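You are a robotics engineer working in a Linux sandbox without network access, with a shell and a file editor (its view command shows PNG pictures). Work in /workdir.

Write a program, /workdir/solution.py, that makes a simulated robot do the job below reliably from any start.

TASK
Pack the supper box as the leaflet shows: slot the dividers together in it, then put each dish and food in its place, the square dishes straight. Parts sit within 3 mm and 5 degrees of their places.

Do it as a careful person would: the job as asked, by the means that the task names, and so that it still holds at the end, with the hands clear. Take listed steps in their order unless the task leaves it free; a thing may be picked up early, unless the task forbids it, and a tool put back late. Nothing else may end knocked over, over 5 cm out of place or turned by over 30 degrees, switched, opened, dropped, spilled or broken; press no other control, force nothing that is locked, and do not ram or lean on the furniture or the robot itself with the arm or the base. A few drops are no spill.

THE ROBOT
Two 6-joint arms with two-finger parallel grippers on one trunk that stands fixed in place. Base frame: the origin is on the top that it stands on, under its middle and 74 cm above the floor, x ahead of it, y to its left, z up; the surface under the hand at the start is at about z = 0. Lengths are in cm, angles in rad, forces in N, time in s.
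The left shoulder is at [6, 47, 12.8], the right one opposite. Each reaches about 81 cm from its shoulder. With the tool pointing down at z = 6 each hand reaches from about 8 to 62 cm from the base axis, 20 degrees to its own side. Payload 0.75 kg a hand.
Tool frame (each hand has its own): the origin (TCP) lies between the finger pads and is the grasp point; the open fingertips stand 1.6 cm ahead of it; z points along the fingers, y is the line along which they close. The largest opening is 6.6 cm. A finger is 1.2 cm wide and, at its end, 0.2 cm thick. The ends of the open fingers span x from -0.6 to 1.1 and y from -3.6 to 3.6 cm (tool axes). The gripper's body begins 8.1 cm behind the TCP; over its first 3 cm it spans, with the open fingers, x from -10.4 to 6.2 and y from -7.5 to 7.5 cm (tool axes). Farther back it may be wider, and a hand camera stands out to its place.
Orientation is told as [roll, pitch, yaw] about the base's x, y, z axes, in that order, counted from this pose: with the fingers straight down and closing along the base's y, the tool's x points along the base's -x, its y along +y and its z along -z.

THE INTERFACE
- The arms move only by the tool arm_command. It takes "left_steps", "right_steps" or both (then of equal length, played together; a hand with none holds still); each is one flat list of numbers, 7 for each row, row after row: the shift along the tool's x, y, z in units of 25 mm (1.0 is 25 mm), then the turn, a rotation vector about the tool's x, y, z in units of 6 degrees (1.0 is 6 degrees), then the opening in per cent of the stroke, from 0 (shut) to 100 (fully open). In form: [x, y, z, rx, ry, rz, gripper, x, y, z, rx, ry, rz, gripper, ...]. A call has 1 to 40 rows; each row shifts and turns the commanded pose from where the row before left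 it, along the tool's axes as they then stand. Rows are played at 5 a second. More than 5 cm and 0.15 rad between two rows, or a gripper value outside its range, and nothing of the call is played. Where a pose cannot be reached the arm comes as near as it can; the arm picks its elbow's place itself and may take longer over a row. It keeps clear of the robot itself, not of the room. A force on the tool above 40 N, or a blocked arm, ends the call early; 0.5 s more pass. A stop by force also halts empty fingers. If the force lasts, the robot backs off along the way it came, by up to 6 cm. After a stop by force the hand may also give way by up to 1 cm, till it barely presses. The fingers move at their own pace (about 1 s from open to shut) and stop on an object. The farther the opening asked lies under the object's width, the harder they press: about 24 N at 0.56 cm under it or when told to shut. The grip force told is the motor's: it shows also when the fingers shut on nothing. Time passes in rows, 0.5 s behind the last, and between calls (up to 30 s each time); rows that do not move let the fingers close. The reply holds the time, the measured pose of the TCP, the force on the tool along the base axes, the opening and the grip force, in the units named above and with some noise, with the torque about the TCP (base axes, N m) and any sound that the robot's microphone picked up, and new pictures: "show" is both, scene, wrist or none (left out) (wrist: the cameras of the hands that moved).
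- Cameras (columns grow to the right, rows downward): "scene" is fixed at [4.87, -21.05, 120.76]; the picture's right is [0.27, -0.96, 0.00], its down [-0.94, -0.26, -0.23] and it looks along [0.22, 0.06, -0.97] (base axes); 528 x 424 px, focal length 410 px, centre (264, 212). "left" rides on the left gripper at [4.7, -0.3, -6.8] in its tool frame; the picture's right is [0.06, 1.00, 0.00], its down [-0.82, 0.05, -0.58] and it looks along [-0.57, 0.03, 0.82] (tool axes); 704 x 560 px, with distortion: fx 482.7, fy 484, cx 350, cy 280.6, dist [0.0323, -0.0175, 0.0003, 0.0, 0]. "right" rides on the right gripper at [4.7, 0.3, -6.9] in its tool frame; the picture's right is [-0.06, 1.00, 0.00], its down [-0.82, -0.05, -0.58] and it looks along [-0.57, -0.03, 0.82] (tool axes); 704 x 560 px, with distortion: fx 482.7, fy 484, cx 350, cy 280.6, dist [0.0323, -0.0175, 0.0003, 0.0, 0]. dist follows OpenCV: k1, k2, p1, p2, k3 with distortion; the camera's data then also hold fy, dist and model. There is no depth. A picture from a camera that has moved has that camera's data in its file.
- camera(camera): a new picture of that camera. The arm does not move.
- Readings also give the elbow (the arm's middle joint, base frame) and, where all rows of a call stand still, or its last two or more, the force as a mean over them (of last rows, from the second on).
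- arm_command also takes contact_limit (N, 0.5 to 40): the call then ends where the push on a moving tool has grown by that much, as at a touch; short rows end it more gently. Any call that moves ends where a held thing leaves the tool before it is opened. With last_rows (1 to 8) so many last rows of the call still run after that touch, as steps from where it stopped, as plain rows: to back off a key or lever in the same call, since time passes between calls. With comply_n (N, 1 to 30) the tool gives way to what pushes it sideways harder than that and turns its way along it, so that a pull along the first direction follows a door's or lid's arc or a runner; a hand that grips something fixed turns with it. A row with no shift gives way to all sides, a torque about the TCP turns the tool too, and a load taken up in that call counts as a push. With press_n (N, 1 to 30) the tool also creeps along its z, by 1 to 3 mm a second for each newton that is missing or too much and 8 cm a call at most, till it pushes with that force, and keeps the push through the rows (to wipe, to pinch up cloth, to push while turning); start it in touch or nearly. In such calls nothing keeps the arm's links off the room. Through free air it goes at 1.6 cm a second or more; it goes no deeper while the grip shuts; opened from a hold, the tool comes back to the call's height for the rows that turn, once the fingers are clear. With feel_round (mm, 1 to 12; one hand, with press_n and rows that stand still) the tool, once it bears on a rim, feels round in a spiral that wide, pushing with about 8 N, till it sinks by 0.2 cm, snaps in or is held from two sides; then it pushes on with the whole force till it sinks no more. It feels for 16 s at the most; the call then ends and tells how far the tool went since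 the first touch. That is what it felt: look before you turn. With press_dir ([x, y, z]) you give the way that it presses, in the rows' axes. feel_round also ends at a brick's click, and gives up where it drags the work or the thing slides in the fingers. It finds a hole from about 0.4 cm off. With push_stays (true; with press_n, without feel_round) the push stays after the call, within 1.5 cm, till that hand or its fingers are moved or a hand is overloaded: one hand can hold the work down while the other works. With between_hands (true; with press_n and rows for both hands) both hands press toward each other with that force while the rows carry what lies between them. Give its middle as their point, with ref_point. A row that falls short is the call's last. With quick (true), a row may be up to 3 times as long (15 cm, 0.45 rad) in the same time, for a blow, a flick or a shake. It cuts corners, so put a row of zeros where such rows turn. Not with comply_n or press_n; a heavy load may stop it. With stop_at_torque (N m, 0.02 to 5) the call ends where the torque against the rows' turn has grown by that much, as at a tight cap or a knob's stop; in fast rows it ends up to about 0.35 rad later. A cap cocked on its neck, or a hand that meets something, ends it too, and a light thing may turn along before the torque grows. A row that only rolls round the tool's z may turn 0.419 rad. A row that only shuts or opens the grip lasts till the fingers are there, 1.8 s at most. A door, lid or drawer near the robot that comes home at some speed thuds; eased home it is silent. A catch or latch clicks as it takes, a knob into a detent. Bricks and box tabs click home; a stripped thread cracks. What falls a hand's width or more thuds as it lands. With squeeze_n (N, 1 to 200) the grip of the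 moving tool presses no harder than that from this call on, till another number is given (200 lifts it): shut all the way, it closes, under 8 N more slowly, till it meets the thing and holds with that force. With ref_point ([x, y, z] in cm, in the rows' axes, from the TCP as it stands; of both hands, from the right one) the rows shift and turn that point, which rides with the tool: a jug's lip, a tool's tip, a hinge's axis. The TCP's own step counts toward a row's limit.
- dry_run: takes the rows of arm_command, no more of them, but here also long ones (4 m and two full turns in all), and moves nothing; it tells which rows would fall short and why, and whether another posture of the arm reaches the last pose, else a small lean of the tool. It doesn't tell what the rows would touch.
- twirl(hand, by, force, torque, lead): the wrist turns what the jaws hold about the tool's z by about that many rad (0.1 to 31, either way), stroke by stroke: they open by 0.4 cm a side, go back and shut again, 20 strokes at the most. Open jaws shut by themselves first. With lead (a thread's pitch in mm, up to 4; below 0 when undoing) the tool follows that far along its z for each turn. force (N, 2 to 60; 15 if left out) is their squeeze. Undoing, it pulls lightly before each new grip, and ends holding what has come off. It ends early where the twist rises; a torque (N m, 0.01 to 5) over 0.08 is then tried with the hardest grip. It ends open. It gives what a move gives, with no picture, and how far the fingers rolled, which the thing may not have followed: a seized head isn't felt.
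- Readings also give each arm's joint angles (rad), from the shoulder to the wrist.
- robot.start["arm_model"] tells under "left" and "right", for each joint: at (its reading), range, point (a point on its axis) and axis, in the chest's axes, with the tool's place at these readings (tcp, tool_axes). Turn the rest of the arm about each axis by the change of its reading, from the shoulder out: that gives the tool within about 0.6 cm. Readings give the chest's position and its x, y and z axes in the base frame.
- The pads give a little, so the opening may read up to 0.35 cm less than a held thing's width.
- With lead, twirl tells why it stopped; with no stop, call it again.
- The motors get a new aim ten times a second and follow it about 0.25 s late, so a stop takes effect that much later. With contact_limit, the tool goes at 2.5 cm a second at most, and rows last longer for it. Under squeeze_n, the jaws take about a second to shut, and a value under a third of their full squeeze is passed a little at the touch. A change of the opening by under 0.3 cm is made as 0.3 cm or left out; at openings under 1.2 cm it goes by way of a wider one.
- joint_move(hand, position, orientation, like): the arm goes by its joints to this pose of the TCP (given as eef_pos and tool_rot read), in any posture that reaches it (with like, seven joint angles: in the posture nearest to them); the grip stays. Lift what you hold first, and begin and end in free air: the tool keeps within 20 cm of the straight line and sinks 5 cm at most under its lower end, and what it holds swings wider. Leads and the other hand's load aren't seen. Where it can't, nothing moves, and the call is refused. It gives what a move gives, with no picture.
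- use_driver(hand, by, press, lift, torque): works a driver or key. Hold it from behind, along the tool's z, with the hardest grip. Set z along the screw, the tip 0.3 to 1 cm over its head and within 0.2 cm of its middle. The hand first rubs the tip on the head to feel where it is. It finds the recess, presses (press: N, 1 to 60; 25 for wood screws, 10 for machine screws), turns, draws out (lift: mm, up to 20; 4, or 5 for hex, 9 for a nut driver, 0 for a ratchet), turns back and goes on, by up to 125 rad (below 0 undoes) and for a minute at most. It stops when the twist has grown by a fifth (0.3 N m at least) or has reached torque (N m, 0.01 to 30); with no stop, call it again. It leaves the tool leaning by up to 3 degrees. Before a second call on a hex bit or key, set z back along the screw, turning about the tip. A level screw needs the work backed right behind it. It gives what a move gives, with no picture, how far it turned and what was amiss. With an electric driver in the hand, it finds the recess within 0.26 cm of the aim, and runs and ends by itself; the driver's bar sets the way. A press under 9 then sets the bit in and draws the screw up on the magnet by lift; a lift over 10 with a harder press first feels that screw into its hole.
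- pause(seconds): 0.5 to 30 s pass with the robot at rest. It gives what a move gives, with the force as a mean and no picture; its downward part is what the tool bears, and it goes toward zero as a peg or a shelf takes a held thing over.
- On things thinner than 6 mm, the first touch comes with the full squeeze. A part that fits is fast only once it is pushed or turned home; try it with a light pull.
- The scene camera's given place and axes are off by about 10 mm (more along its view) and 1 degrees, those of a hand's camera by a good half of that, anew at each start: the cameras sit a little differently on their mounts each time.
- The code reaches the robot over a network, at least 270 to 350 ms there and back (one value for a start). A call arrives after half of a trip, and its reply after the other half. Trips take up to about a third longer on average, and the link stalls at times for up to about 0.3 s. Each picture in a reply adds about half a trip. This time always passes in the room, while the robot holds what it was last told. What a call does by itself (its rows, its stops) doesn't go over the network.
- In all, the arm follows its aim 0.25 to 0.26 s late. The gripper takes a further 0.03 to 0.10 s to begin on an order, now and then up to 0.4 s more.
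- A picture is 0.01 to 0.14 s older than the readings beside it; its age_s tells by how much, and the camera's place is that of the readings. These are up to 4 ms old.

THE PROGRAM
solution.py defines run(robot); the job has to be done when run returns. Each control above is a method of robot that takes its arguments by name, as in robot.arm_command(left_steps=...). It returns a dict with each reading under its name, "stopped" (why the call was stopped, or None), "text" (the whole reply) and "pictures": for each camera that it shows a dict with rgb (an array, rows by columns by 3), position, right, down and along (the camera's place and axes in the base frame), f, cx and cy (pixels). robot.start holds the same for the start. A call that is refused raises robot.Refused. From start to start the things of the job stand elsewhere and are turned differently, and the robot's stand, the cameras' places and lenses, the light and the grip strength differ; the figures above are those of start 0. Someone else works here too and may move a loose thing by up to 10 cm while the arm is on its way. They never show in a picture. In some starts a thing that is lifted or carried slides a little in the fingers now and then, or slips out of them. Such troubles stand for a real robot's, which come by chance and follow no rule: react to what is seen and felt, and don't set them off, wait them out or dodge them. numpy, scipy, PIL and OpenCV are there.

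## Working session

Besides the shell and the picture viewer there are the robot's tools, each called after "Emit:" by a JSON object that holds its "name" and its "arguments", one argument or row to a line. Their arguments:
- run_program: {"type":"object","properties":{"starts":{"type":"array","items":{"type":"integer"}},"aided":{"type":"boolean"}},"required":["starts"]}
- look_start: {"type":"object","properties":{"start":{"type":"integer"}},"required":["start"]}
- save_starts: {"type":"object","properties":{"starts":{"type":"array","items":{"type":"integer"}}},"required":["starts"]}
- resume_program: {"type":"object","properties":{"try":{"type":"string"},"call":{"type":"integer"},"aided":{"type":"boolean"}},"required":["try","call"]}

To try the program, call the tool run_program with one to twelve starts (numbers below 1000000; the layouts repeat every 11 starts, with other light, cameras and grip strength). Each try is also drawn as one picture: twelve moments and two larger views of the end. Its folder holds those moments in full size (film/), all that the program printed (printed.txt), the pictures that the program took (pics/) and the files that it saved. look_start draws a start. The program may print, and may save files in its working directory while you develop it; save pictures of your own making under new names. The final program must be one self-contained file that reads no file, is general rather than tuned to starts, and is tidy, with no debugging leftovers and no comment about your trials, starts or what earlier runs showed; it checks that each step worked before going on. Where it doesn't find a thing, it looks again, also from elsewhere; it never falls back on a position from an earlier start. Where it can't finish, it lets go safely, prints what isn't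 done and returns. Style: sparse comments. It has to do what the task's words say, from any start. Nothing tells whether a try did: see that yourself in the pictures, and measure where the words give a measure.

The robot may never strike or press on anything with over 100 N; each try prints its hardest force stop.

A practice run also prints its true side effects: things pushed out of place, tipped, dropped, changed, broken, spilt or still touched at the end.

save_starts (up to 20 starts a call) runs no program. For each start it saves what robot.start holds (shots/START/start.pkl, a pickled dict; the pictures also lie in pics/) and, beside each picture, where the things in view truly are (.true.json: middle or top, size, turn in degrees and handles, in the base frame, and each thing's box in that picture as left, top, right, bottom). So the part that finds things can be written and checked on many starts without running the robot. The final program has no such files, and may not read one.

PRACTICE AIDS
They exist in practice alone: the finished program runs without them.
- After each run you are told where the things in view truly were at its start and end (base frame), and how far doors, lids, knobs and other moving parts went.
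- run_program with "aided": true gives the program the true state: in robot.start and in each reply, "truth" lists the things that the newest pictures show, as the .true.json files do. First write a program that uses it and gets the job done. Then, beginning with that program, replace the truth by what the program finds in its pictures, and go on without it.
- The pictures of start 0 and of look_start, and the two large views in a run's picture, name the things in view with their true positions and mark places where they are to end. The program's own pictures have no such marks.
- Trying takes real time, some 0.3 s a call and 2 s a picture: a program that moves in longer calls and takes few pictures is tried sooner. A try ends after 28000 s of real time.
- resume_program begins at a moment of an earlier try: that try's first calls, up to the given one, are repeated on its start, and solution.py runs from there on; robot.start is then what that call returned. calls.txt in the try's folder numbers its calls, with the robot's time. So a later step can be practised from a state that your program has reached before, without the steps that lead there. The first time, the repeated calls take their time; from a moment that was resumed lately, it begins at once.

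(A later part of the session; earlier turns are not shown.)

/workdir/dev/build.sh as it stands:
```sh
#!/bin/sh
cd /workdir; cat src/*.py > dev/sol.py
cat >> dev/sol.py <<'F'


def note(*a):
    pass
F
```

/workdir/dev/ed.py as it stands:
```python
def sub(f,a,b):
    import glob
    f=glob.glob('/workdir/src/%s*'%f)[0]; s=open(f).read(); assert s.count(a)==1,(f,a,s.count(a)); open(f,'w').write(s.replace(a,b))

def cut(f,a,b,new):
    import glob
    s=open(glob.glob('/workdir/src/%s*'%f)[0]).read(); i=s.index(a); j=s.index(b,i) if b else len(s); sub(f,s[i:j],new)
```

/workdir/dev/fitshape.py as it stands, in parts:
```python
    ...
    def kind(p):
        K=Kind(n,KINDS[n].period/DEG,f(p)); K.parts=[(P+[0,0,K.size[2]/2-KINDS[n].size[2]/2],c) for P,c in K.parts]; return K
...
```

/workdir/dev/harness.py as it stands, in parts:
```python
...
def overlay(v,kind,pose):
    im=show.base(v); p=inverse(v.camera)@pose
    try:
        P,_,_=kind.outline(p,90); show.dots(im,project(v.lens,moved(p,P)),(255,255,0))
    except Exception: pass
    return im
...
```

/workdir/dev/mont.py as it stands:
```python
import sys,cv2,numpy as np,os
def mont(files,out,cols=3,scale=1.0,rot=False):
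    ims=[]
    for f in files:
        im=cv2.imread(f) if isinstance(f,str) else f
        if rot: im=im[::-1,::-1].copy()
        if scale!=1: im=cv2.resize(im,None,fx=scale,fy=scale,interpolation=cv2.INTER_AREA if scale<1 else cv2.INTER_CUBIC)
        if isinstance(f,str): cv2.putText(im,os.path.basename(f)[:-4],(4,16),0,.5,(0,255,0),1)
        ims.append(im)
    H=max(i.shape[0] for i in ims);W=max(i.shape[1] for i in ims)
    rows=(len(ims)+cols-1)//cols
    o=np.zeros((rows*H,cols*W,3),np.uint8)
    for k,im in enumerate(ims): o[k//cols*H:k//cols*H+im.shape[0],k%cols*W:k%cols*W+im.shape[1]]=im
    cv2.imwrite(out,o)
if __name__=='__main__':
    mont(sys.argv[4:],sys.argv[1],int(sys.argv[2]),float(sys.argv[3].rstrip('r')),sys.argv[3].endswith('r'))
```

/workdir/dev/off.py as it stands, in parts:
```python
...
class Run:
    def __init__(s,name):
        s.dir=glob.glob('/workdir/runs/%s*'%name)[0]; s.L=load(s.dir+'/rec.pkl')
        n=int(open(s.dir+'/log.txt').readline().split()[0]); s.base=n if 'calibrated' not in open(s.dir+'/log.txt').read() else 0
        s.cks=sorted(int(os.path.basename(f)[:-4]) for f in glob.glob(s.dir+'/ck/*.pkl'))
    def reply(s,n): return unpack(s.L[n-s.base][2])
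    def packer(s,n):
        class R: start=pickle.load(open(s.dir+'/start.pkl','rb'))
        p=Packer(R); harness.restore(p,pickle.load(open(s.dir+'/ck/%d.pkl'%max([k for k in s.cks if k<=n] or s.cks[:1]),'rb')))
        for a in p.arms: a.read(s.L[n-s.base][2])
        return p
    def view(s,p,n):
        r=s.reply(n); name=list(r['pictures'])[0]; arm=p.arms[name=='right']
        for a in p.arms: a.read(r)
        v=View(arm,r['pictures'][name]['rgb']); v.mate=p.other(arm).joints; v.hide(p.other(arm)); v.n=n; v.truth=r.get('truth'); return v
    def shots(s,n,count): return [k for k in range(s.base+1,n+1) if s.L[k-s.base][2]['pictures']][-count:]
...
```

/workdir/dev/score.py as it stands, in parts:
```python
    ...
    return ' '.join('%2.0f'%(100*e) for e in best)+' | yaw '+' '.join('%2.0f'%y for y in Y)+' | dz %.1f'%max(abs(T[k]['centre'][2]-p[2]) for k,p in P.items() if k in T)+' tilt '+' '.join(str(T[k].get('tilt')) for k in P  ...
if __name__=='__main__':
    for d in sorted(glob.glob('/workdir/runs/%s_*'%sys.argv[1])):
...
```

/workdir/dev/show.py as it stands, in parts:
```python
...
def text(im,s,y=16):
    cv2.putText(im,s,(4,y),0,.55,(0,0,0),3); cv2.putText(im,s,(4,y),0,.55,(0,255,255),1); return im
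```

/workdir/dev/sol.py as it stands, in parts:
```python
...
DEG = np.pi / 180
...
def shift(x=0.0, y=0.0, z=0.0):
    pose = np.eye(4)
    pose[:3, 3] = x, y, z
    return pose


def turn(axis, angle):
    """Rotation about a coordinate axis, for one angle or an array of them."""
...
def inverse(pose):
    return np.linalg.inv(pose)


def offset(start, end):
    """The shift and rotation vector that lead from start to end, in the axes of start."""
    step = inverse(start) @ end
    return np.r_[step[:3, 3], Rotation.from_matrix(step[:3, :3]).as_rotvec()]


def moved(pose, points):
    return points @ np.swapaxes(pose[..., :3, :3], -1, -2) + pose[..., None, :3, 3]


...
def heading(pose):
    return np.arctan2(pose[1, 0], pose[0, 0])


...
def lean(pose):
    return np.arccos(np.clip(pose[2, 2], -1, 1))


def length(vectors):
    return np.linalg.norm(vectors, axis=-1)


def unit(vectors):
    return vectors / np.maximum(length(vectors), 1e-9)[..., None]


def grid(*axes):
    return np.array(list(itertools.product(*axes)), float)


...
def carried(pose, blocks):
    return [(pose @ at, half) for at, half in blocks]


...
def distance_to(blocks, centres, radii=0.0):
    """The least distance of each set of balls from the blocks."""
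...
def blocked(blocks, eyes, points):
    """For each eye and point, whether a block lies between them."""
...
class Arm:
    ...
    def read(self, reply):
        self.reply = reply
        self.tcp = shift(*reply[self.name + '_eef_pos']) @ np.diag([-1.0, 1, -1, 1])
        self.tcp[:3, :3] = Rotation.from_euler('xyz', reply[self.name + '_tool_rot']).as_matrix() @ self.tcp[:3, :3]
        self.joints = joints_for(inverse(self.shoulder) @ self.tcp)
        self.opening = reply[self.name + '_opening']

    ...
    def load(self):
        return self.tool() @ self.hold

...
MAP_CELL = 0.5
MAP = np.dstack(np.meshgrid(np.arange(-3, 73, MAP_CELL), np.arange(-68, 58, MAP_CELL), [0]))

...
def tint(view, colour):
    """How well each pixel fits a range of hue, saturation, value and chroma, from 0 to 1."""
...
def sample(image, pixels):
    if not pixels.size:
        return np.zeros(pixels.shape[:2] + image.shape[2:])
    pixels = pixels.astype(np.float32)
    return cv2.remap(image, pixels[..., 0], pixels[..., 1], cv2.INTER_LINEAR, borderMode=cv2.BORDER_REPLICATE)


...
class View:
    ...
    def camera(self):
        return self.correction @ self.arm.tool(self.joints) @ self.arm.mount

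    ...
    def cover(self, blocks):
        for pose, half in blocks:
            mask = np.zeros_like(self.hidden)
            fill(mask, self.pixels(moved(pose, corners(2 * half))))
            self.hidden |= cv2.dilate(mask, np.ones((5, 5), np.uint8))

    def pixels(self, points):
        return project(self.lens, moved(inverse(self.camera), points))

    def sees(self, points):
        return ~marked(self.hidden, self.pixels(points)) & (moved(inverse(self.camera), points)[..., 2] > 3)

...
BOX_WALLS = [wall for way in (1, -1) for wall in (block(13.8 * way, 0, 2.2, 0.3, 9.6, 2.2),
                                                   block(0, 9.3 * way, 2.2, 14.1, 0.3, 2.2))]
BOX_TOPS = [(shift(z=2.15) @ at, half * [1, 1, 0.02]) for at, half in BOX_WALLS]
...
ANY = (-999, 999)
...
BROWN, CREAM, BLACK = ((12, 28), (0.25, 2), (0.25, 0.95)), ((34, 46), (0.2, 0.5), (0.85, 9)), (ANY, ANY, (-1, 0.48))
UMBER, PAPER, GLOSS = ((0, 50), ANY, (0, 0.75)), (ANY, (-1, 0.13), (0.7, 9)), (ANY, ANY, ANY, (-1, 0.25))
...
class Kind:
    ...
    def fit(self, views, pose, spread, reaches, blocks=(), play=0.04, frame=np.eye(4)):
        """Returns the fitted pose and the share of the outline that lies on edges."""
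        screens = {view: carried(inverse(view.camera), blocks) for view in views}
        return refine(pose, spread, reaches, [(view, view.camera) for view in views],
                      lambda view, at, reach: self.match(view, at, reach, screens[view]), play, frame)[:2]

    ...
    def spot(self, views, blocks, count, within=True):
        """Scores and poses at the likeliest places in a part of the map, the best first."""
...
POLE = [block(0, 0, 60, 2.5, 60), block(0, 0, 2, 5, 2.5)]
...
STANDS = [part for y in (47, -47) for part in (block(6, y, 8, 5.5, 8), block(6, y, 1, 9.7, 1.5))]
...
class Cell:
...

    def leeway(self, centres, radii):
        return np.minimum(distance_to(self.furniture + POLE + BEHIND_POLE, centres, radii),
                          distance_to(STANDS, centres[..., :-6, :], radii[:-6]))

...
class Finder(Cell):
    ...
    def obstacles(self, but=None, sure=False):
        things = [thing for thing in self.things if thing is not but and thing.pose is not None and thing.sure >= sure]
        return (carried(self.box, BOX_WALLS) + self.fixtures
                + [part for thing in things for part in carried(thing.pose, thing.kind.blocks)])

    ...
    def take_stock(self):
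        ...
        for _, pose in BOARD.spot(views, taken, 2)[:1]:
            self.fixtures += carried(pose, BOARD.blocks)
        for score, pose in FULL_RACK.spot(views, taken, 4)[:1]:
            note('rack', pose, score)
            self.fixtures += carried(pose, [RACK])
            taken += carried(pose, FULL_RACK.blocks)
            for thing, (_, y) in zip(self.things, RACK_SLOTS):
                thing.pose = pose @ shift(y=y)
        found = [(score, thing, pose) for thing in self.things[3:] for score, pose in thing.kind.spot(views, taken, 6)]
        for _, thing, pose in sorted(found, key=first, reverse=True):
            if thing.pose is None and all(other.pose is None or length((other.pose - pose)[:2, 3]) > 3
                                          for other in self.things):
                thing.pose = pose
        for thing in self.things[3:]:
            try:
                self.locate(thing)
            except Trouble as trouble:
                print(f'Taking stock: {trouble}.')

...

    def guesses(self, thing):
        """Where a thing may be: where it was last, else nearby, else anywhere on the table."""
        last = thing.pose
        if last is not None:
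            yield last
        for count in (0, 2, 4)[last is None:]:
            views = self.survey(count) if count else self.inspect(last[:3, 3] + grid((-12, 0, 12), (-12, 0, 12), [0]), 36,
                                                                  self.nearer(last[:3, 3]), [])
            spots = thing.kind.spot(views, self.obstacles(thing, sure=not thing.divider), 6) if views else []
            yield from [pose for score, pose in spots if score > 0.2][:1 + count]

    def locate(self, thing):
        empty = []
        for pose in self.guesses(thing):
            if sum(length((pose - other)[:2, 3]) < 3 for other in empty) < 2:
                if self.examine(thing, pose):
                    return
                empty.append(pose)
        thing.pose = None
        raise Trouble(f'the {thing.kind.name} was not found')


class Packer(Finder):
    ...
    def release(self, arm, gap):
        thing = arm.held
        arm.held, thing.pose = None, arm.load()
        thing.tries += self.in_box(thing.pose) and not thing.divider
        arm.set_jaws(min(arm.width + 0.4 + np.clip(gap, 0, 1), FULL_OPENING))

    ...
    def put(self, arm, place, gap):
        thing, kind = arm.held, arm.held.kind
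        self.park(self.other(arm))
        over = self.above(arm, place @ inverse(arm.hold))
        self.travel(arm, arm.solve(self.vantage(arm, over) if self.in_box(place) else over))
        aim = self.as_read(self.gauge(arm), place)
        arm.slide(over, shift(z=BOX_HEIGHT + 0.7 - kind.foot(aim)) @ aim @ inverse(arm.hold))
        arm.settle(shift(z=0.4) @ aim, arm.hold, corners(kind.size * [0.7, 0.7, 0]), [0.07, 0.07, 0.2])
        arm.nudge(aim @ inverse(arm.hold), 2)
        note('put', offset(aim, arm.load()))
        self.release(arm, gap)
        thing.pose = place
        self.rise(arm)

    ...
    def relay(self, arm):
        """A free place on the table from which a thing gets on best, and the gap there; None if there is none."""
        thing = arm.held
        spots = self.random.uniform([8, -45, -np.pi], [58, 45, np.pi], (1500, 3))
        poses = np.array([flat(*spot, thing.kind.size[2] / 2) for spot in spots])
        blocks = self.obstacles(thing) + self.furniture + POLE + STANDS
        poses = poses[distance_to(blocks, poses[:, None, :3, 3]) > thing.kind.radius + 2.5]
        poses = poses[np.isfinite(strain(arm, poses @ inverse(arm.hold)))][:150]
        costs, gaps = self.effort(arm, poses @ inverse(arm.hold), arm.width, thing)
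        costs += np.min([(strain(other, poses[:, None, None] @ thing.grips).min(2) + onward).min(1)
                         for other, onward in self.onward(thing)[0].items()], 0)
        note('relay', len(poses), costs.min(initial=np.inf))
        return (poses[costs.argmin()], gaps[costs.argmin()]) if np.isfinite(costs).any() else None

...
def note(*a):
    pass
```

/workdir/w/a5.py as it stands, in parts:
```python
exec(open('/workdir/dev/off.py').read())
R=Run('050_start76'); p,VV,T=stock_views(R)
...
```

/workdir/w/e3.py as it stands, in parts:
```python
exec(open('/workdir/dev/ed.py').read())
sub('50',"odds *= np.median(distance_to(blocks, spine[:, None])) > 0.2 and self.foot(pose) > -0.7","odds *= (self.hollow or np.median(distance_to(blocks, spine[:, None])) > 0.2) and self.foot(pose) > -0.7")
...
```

View /workdir/w/a5.jpg

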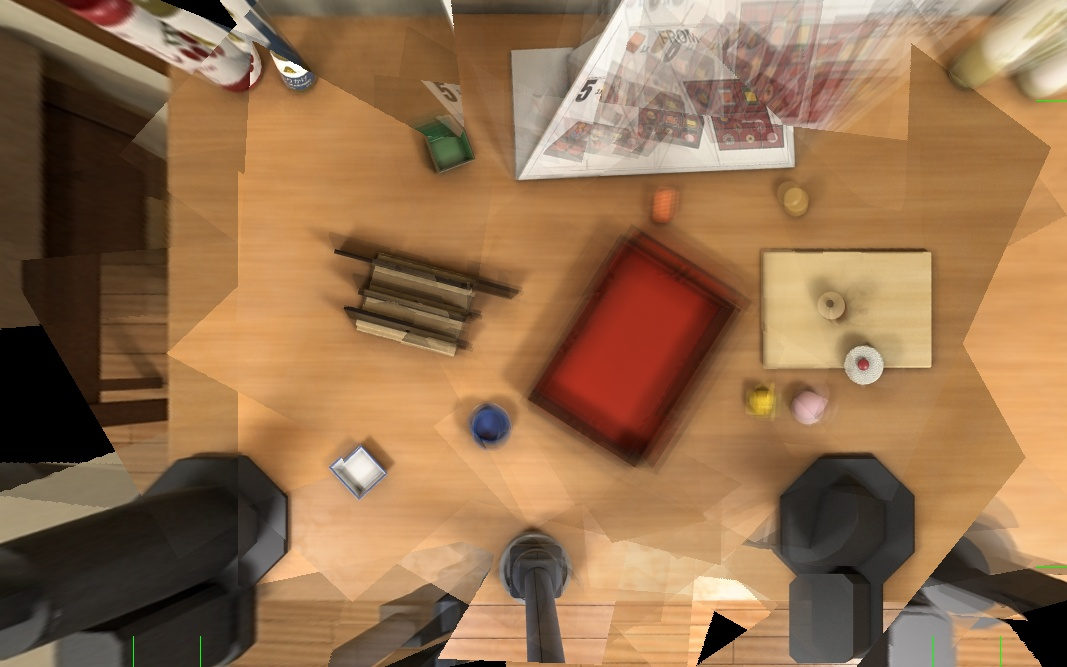

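```bash
cd /workdir; cat > w/e1.py <<'E'
exec(open('/workdir/dev/ed.py').read())
sub('30',"np.arange(-68, 58, MAP_CELL)","np.arange(-74, 54, MAP_CELL)")
sub('70',"""            try:
                self.locate(thing)
""","""            try:
                self.locate(thing, [pose for score, other, pose in found if other is thing and score > 0.3][:3])
""")
sub('70',"""        found = [(score, thing, pose) for thing in self.things[3:] for score, pose in thing.kind.spot(views, taken, 6)]
""","""        found = [(score, thing, pose) for thing in self.things[3:] for score, pose in thing.kind.spot(views, taken, 6)]
""")
sub('70','''    def guesses(self, thing):
        """Where a thing may be: where it was last, else nearby, else anywhere on the table."""
        last = thing.pose
        if last is not None:
            yield last
''','''    def guesses(self, thing, hints):
        """Where a thing may be: where it was last or seemed to be, else nearby, else anywhere on the table."""
        last = thing.pose
        if last is not None:
            yield last
            yield from [pose for pose in hints if length((pose - last)[:2, 3]) > 3]
''')
sub('70',"""thing.kind.spot(views, self.obstacles(thing, sure=not thing.divider), 6) if views else []""",
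"""thing.kind.spot(views, self.obstacles(thing, sure=not thing.divider) + self.surroundings(), 6) if views else []""")
sub('70',"""    def locate(self, thing):
        empty = []
        for pose in self.guesses(thing):""","""    def locate(self, thing, hints=()):
        empty = []
        for pose in self.guesses(thing, hints):""")
sub('60',"""    def leeway(self""","""    def surroundings(self):
        return self.furniture + POLE + STANDS

    def leeway(self""")
sub('80',"self.obstacles(thing) + self.furniture + POLE + STANDS","self.obstacles(thing) + self.surroundings()")
sub('80',"""        note('put', offset(aim, arm.load()))
        self.release(arm, gap)
""","""        note('put', offset(aim, arm.load()))
        self.release(arm, gap - 0.3)
""")
E
python3 w/e1.py; sh dev/build.sh
cat > w/a6.py <<'E'
exec(open('/workdir/dev/off.py').read())
for d in sorted(glob.glob('/workdir/runs/049_*'))+glob.glob('/workdir/runs/048_*')+['/workdir/runs/050_start69']:
    R=Run(os.path.basename(d)); L=open(d+'/log.txt').read().splitlines()
    n=[int(l.split()[0]) for l in L if ' DROP ' in l or 'left the tool' in l]
    if not n: continue
    n=n[0]; nxt=[int(l.split()[0]) for l in L if ' gripped ' in l and int(l.split()[0])>n]; end=nxt[0] if nxt else len(R.L)-1
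    S=[k for k in R.shots(end,999) if k>n]; p=R.packer(n+3); t=[t for t in p.things if not t.done][0]
    T=[(x['centre'],x['yaw'],x['tilt']) for x in R.reply(S[min(3,len(S)-1)])['truth'] if x['name']==t.kind.name]
    print(d[-11:],n,end,len(S),t.kind.name,T)
E
python3 w/a6.py
```

```text
049_start55 15 30 3 long divider [([41.5, 8.1, 3.8], -89.0, 86)]
049_start56 118 170 22 short divider [([41.1, 34.8, 2.4], -110.0, 0), ([40.3, 2.5, 4.5], 37.0, 89)]
049_start57 116 131 3 short divider [([39.0, 17.7, 2.4], -109.0, 0), ([43.2, 16.2, 2.4], -109.0, 0)]
049_start58 14 30 3 long divider [([52.1, 16.0, 2.4], -96.0, 0)]
049_start59 102 139 13 short divider [([38.4, 21.0, 2.4], -92.0, 0), ([44.9, 9.2, 1.4], -101.0, 90)]
049_start60 14 64 16 long divider [([36.0, 16.2, 1.7], -107.0, 120)]
049_start61 110 174 26 short divider [([43.5, 19.9, 2.4], -80.0, 0), ([27.2, -0.4, 4.6], -74.0, 15)]
049_start62 15 53 13 long divider [([46.7, -0.8, 0.3], -98.0, 90)]
049_start63 18 33 4 long divider [([25.6, 7.9, 4.5], -179.0, 9)]
049_start64 15 33 5 long divider [([38.0, 17.6, 2.8], 34.0, 105)]
049_start65 166 181 3 short divider [([34.7, 18.9, 2.4], -105.0, 0), ([39.1, 17.7, 2.4], -105.0, 0)]Traceback (most recent call last):
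  File "/workdir/w/a6.py", line 3, in <module>
    R=Run(os.path.basename(d)); L=open(d+'/log.txt').read().splitlines()
  File "<string>", line 11, in __init__
  File "/workdir/dev/rec.py", line 21, in load
    with open(path,'rb') as f:
         ~~~~^^^^^^^^^^^
FileNotFoundError: [Errno 2] No such file or directory: '/workdir/runs/048_start56/rec.pkl'
```

```bash
cd /workdir; cat > w/a7.py <<'E'
exec(open('/workdir/dev/off.py').read())
ims=[]
for name,n,ks in (('049_start56',118,(3,4)),('049_start59',102,(1,3)),('049_start60',14,(1,2)),('049_start61',110,(3,4))):
    R=Run(name); S=[k for k in R.shots(n+40,999) if k>n]; p=R.packer(n+3)
    for k in ks:
        v=R.view(p,S[k]); sm=cv2.GaussianBlur(v.rgb*np.float32(v.arm.gain),(0,0),1.2); h,s,val=cv2.split(cv2.cvtColor(sm,cv2.COLOR_RGB2HSV))
        ims.append(show.text(cv2.cvtColor(v.rgb,cv2.COLOR_RGB2BGR),'%s %d'%(name[-2:],v.n)))
        ims.append((np.dstack([tint(v,BLACK),tint(v,GLOSS),np.clip(s,0,1)*0])*255).astype(np.uint8))
mont(ims,'w/a7.jpg',4,.62)
E
python3 w/a7.py
```

```text
(no output)
```

View /workdir/w/a7.jpg

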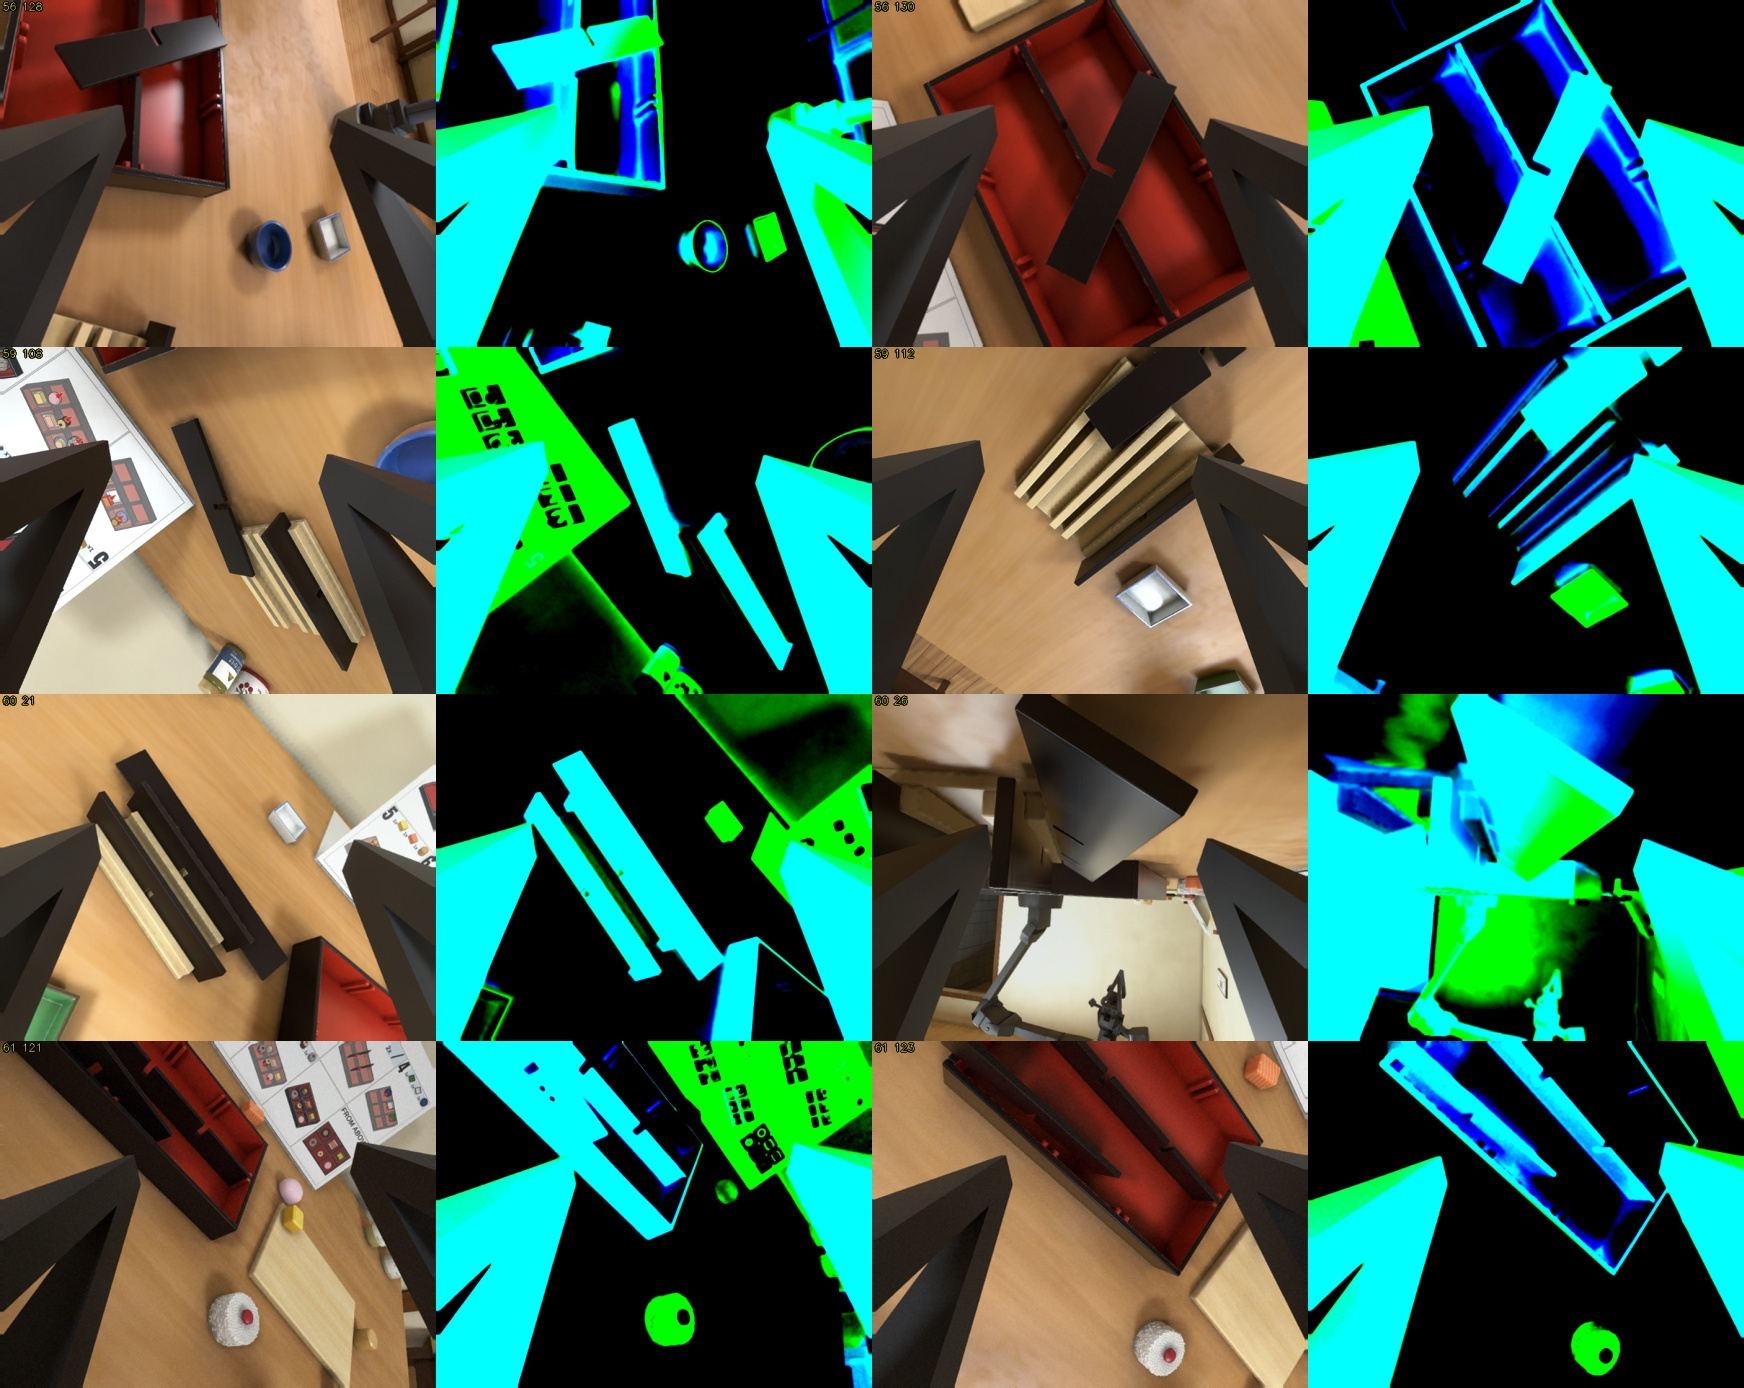

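```bash
cd /workdir; cat > w/a8.py <<'E'
exec(open('/workdir/dev/off.py').read())
D=[];W=[];K=[]
for s in range(66,77):
    R=Run('050_start%d'%s); L=open(R.dir+'/log.txt').read().splitlines()
    n=int([l for l in L if ' choose green' in l][0].split()[0]); p=R.packer(n); d=[];w=[]
    first_=int([l for l in L if ' examine long' in l][-1].split()[0])
    for k in [k for k in R.shots(n,999) if k>first_][::3]:
        p=R.packer(k); v=R.view(p,k); sm=cv2.GaussianBlur(v.rgb*np.float32(v.arm.gain),(0,0),1.2); hsv=cv2.cvtColor(sm,cv2.COLOR_RGB2HSV); eye=v.camera[None,:3,3]
        blocks=carried(p.box,BOX_WALLS)+[b for t in p.things[:3] if t.pose is not None for b in carried(t.pose,t.kind.blocks)]+[(a.load(),a.held.kind.size/2+1) for a in p.arms if a.held]
        def get(P,but=None):
            ok=v.sees(P)&~blocked([(a,h+.25) for a,h in blocks if distance_to([(a,h)],P[:,None]).min()>.2],eye,P)
            return sample(hsv,v.pixels(P[ok])[None])[0] if ok.any() else np.zeros((0,3))
        for t in p.things[:3]:
            if t.pose is None: continue
            e=moved(inverse(t.pose),eye)[0]
            if abs(e[1])/length(e)>.4: d.append(get(moved(t.pose,grid([-7.5,-6.5,-2.5,-1.5,1.5,2.5,6.5,7.5],[.3*np.sign(e[1])],[0,.5,1]))))
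        e=moved(inverse(p.box),eye)[0]
        for sg in (1,-1):
            if (9-sg*e[1])/length(e)>.5: w.append(get(moved(p.box,grid([-12,-11,-9,-7,-2,0,2,7,9,11,12],[9*sg],[1,2,3]))))
    d=np.vstack(d);w=np.vstack(w); D.append(d);W.append(w)
    q=lambda a:np.percentile(a,[5,50,95])
    print(s,len(d),'div sat',q(d[:,1]),'val',q(d[:,2]),'chr',q(d[:,1]*d[:,2]),len(w),'wall sat',q(w[:,1]),'val',q(w[:,2]),'chr',q(w[:,1]*w[:,2]))
D=np.vstack(D);W=np.vstack(W)
for c in (.12,.14,.16,.18,.2,.25):
    print(c,[('%.2f/%.2f'%(((D[:,1]<s)&(D[:,1]*D[:,2]<c)).mean(),((W[:,1]<s)&(W[:,1]*W[:,2]<c)).mean())) for s in (.5,.55,.6,.65,.7,2)])
E
python3 w/a8.py
```

```text
66 502 div sat [0.61 0.85 0.96] val [0.04 0.11 0.2 ] chr [0.03 0.09 0.18] 431 wall sat [0.89 0.96 0.99] val [0.17 0.35 0.73] chr [0.16 0.34 0.66]
67 320 div sat [0.46 0.74 0.93] val [0.05 0.15 0.32] chr [0.04 0.12 0.18] 181 wall sat [0.87 0.94 0.98] val [0.22 0.49 0.9 ] chr [0.21 0.47 0.81]
68 256 div sat [0.47 0.79 0.94] val [0.07 0.12 0.19] chr [0.04 0.09 0.16] 196 wall sat [0.88 0.94 0.99] val [0.18 0.44 0.79] chr [0.18 0.42 0.7 ]
69 329 div sat [0.45 0.65 0.88] val [0.06 0.15 0.3 ] chr [0.04 0.11 0.16] 199 wall sat [0.87 0.92 0.97] val [0.3  0.47 0.73] chr [0.29 0.43 0.64]
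70 307 div sat [0.29 0.74 0.92] val [0.06 0.15 0.29] chr [0.04 0.1  0.2 ] 314 wall sat [0.88 0.92 0.97] val [0.35 0.68 0.92] chr [0.34 0.63 0.82]
71 321 div sat [0.63 0.81 0.94] val [0.04 0.12 0.2 ] chr [0.03 0.09 0.16] 243 wall sat [0.9  0.96 0.98] val [0.2  0.39 0.81] chr [0.2  0.37 0.74]
72 359 div sat [0.49 0.79 0.9 ] val [0.05 0.11 0.27] chr [0.03 0.09 0.17] 386 wall sat [0.88 0.94 0.98] val [0.19 0.43 0.83] chr [0.18 0.41 0.74]
73 387 div sat [0.63 0.83 0.94] val [0.04 0.1  0.17] chr [0.03 0.08 0.15] 313 wall sat [0.92 0.96 0.98] val [0.19 0.36 0.61] chr [0.18 0.35 0.56]
74 231 div sat [0.45 0.78 0.94] val [0.06 0.14 0.25] chr [0.04 0.1  0.19] 191 wall sat [0.87 0.9  0.99] val [0.2  0.54 0.78] chr [0.19 0.49 0.68]
75 231 div sat [0.5  0.73 0.93] val [0.05 0.14 0.31] chr [0.03 0.1  0.17] 134 wall sat [0.89 0.92 0.98] val [0.21 0.56 0.74] chr [0.21 0.52 0.66]
76 312 div sat [0.48 0.76 0.91] val [0.07 0.13 0.28] chr [0.04 0.1  0.19] 267 wall sat [0.89 0.94 0.98] val [0.26 0.49 0.76] chr [0.25 0.46 0.68]
0.12 ['0.04/0.00', '0.06/0.00', '0.10/0.00', '0.15/0.00', '0.22/0.00', '0.73/0.00']
0.14 ['0.05/0.00', '0.08/0.00', '0.12/0.00', '0.18/0.00', '0.26/0.00', '0.83/0.01']
0.16 ['0.06/0.00', '0.10/0.00', '0.14/0.00', '0.20/0.00', '0.29/0.00', '0.91/0.02']
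0.18 ['0.06/0.00', '0.11/0.00', '0.15/0.00', '0.22/0.00', '0.30/0.00', '0.96/0.04']
0.2 ['0.06/0.00', '0.11/0.00', '0.16/0.00', '0.22/0.00', '0.31/0.00', '0.98/0.06']
0.25 ['0.06/0.00', '0.11/0.00', '0.16/0.00', '0.22/0.00', '0.31/0.00', '1.00/0.12']
```

```bash
cd /workdir; cat > w/div_new.py <<'E'
DULL = (ANY, ANY, (-1, 0.9), (-1, 0.19))

def search(kind, views, within, count, random=np.random.default_rng(0)):
    charts = [(tint(view, DULL) + tint(view, GLOSS) - 1) * (view.hidden == 0) for view in views]
    eyes = np.array([view.camera[:3, 3] for view in views])
    face = grid(np.linspace(-0.48, 0.48, 15), [0], (-0.42, 0, 0.42)) * kind.size

    def black(points):
        return np.array([sample(chart, view.pixels(points)) for view, chart in zip(views, charts)])

    def worth(poses):
        areas = np.abs(unit(moved(inverse(poses), eyes))) @ [0, 1, 0.17]
        return (black(moved(poses, face)).mean(-1) * areas.T).sum(0) + np.minimum(moved(poses, face)[..., 2].min(1), 0)

    points = np.vstack([MAP + [0, 0, z] for z in (0.4, 1.6, 3, 4.6)])
    weights = (np.maximum(black(points).sum(0), 0) ** 4 * np.tile(within, (4, 1))).ravel()
    points, found = points.reshape(-1, 3), []
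    for _ in range(count):
        if not weights.any(): break
        poses = np.tile(np.eye(4), (4000, 1, 1))
        poses[:, :3, 3] = random.choice(points, 4000, p=weights / weights.sum())
        poses = poses @ turn(Z, random.uniform(0, np.pi, 4000)) @ turn(Y, random.normal(0, 0.12, 4000)) @ turn(X, random.uniform(0, np.pi, 4000))
        for k in range(24):
            poses = poses[np.argsort(-worth(poses))[:max(300 - 20 * k, 30)]]
            ...
E
cat > w/t1.py <<'E'
exec(open('/workdir/dev/off.py').read())
DULL = (ANY, ANY, (-1, 0.9), (-1, 0.19))
def jumble(poses, spread, random):
    steps = random.normal(size=(len(poses), 6)) * spread
    poses = poses @ turn(Z, steps[:, 5]) @ turn(Y, steps[:, 4]) @ turn(X, steps[:, 3])
    poses[:, :3, 3] = moved(poses, steps[:, None, :3])[:, 0]
    return poses
def search(kind, views, within, random=np.random.default_rng(0)):
    charts = [(tint(view, DULL) + tint(view, GLOSS) - 1) * (view.hidden == 0) for view in views]
    eyes = np.array([view.camera[:3, 3] for view in views])
    face = grid(np.linspace(-0.48, 0.48, 15), [0], (-0.42, 0, 0.42)) * kind.size
    def black(points):
        return np.array([sample(chart, view.pixels(points)) for view, chart in zip(views, charts)])
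    def worth(poses):
        areas = np.abs(unit(moved(inverse(poses), eyes))) @ [0, 1, 0.17]
        return (black(moved(poses, face)).mean(-1) * areas.T).sum(0) + np.minimum(moved(poses, face)[..., 2].min(1), 0)
    points = MAP[within] + grid([0], [0], (0.4, 1.6, 3, 4.6))[:, None]
    odds = np.maximum(black(points).sum(0), 0.01).ravel() ** 4
    seeds = np.array([shift(*point) for point in random.choice(points.reshape(-1, 3), 200, p=odds / odds.sum())])
    poses = jumble(np.repeat(seeds, 30, 0), [0, 0, 0, 3, 0.1, 3], random)
    for k in range(30):
        poses = poses[np.argsort(-worth(poses))[:max(250 - 20 * k, 30)]]
        poses = np.vstack([poses, jumble(np.repeat(poses, 8, 0), np.array([2.5, 0.8, 0.8, 0.5, 0.08, 0.08]) * 0.9 ** k, random)])
    return worth(poses[:1])[0], poses[0]
def mask(p,view,thing):
    for (at, half), top in zip(carried(p.box, BOX_WALLS), carried(p.box, BOX_TOPS)):
        view.cover([(at, half) if (view.camera - at)[:2, 3] @ (at - p.box)[:2, 3] > 0 else top])
    for other in p.things[:3]:
        if other is not thing and other.pose is not None: view.cover(carried(other.pose, other.kind.blocks))
def cases():
    for d in sorted(glob.glob('/workdir/runs/049_*'))+['/workdir/runs/050_start69']:
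        R=Run(os.path.basename(d)); L=open(d+'/log.txt').read().splitlines()
        n=[int(l.split()[0]) for l in L if ' DROP ' in l or 'left the tool' in l][0]
        nxt=[int(l.split()[0]) for l in L if ' gripped ' in l and int(l.split()[0])>n]; end=nxt[0] if nxt else len(R.L)-1
        S=[k for k in R.shots(end,999) if k>n+3]; p=R.packer(n+3); t=[t for t in p.things if not t.done][0]
        T=[x for k in S[:3] for x in R.reply(k)['truth'] if x['name']==t.kind.name]
        T=[x for x in T if all(o is t or o.pose is None or o.kind is not t.kind or length(o.pose[:3,3]-x['centre'])>2 for o in p.things[:3])]
        yield d,R,p,t,S,T[0] if T else None
if __name__=='__main__':
  ims=[]
  for d,R,p,t,S,T in cases():
    V_=[R.view(p,k) for k in S[:4]]; V_=[v for v in V_ if v.camera[2,3]>14]
    for v in V_: mask(p,v,t)
    for cnt in (2,4):
        t0=time.time(); w,q=search(t.kind,V_[:cnt],length(MAP-t.pose[:3,3])<22); t1=time.time()-t0
        q2,share=t.kind.fit(V_[:cnt],q,[1,.5,.5,.25,.04,.04],(12,9,5,3,3),p.obstacles(t),.04,q)
        print(d[-7:],len(V_[:cnt]),'%.1fs worth %.2f'%(t1,w),q[:3,3],'y%.0f t%.0f'%(heading(q)/DEG,lean(q)/DEG),'| %.2f'%share,q2[:3,3],'y%.0f t%.0f'%(heading(q2)/DEG,lean(q2)/DEG),'|',T and (T['centre'],T['yaw'],T['tilt']))
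    if d[-2:] in ('56','59','60','61'): ims+=[harness.overlay(v,t.kind,q2) for v in (V_*2)[:4]]
  mont(ims,'w/t1.jpg',4,.6)
E
python3 w/t1.py
```

```text
start55 2 0.2s worth 1.49 [41.43  7.95  3.83] y-88 t98 | 0.89 [41.31  8.1   3.78] y-88 t91 | ([41.5, 8.1, 3.8], -89.0, 86)
start55 2 0.1s worth 1.49 [41.37  7.86  3.77] y-89 t79 | 0.89 [41.31  8.1   3.78] y-88 t89 | ([41.5, 8.1, 3.8], -89.0, 86)
start56 2 0.2s worth 1.31 [41.23  2.6   4.3 ] y40 t96 | 0.90 [41.06  2.51  4.42] y37 t88 | ([40.3, 2.5, 4.5], 37.0, 89)
start56 4 0.3s worth 2.67 [40.78  2.45  4.56] y37 t99 | 0.83 [41.01  2.53  4.49] y37 t87 | ([40.3, 2.5, 4.5], 37.0, 89)
start57 2 0.2s worth 0.83 [43.21 16.72  2.74] y-108 t171 | 0.72 [43.23 16.84  2.65] y-108 t177 | ([43.2, 16.2, 2.4], -109.0, 0)
start57 2 0.1s worth 0.83 [43.22 16.77  2.78] y-108 t172 | 0.72 [43.23 16.84  2.65] y-108 t176 | ([43.2, 16.2, 2.4], -109.0, 0)
start58 2 0.2s worth 1.10 [52.46 16.2   2.45] y-96 t5 | 0.99 [52.11 16.48  2.44] y-96 t1 | ([52.1, 16.0, 2.4], -96.0, 0)
start58 2 0.1s worth 1.10 [52.51 16.54  2.42] y84 t176 | 0.98 [52.11 16.48  2.44] y84 t179 | ([52.1, 16.0, 2.4], -96.0, 0)
start59 2 0.2s worth 1.85 [44.82  9.42  1.28] y-103 t75 | 0.94 [44.69  9.17  1.37] y-102 t91 | ([44.9, 9.2, 1.4], -101.0, 90)
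start59 4 0.3s worth 2.74 [44.66  9.44  1.4 ] y77 t103 | 0.92 [44.68  9.17  1.36] y78 t89 | ([44.9, 9.2, 1.4], -101.0, 90)
start60 2 0.2s worth 1.65 [36.13 16.59  1.93] y-107 t110 | 0.86 [36.11 16.18  1.77] y-107 t108 | ([36.0, 16.2, 1.7], -107.0, 120)
start60 3 0.2s worth 2.51 [36.1  16.48  1.94] y-107 t106 | 0.75 [36.16 16.17  1.77] y-107 t106 | ([36.0, 16.2, 1.7], -107.0, 120)
start61 2 0.2s worth 0.71 [27.25 -0.1   3.69] y105 t170 | 0.76 [27.27 -0.39  4.17] y106 t164 | ([27.2, -0.4, 4.6], -74.0, 15)
start61 4 0.3s worth 1.16 [27.38 -0.41  3.34] y-75 t10 | 0.73 [27.29 -0.21  3.53] y-75 t11 | ([27.2, -0.4, 4.6], -74.0, 15)
start62 2 0.2s worth 1.76 [46.32 -0.37  0.43] y83 t93 | 0.73 [46.26 -0.66  0.31] y82 t91 | ([46.7, -0.8, 0.3], -98.0, 90)
start62 4 0.3s worth 2.96 [46.27 -0.7   0.14] y-97 t90 | 0.79 [46.25 -0.63  0.3 ] y-98 t88 | ([46.7, -0.8, 0.3], -98.0, 90)
start63 2 0.2s worth 1.16 [26.18  8.01  4.68] y-179 t168 | 0.97 [25.88  7.91  4.44] y-179 t171 | ([25.6, 7.9, 4.5], -179.0, 9)
start63 4 0.3s worth 1.49 [26.23  8.01  4.58] y1 t168 | 0.97 [25.86  7.87  4.43] y1 t171 | ([25.6, 7.9, 4.5], -179.0, 9)
start64 2 0.2s worth 1.55 [37.89 18.16  2.63] y35 t100 | 0.93 [37.88 18.05  2.52] y34 t112 | ([38.0, 17.6, 2.8], 34.0, 105)
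start64 4 0.3s worth 3.22 [37.6  17.98  2.87] y34 t96 | 0.89 [37.86 18.09  2.69] y34 t107 | ([38.0, 17.6, 2.8], 34.0, 105)
start65 2 0.2s worth 0.96 [39.39 17.71  2.83] y75 t176 | 0.94 [39.41 17.55  2.39] y75 t180 | ([39.1, 17.7, 2.4], -105.0, 0)
start65 2 0.1s worth 0.95 [39.41 17.75  2.81] y75 t4 | 0.94 [39.41 17.55  2.39] y75 t0 | ([39.1, 17.7, 2.4], -105.0, 0)
start69 1 0.1s worth 0.90 [54.9  15.74  0.39] y84 t102 | 0.82 [54.37 15.83  0.53] y84 t100 | ([52.1, 16.1, 2.4], -97.0, 0)
start69 1 0.1s worth 0.89 [55.12 17.59  0.37] y84 t80 | 0.81 [54.49 17.36  0.56] y84 t80 | ([52.1, 16.1, 2.4], -97.0, 0)
```

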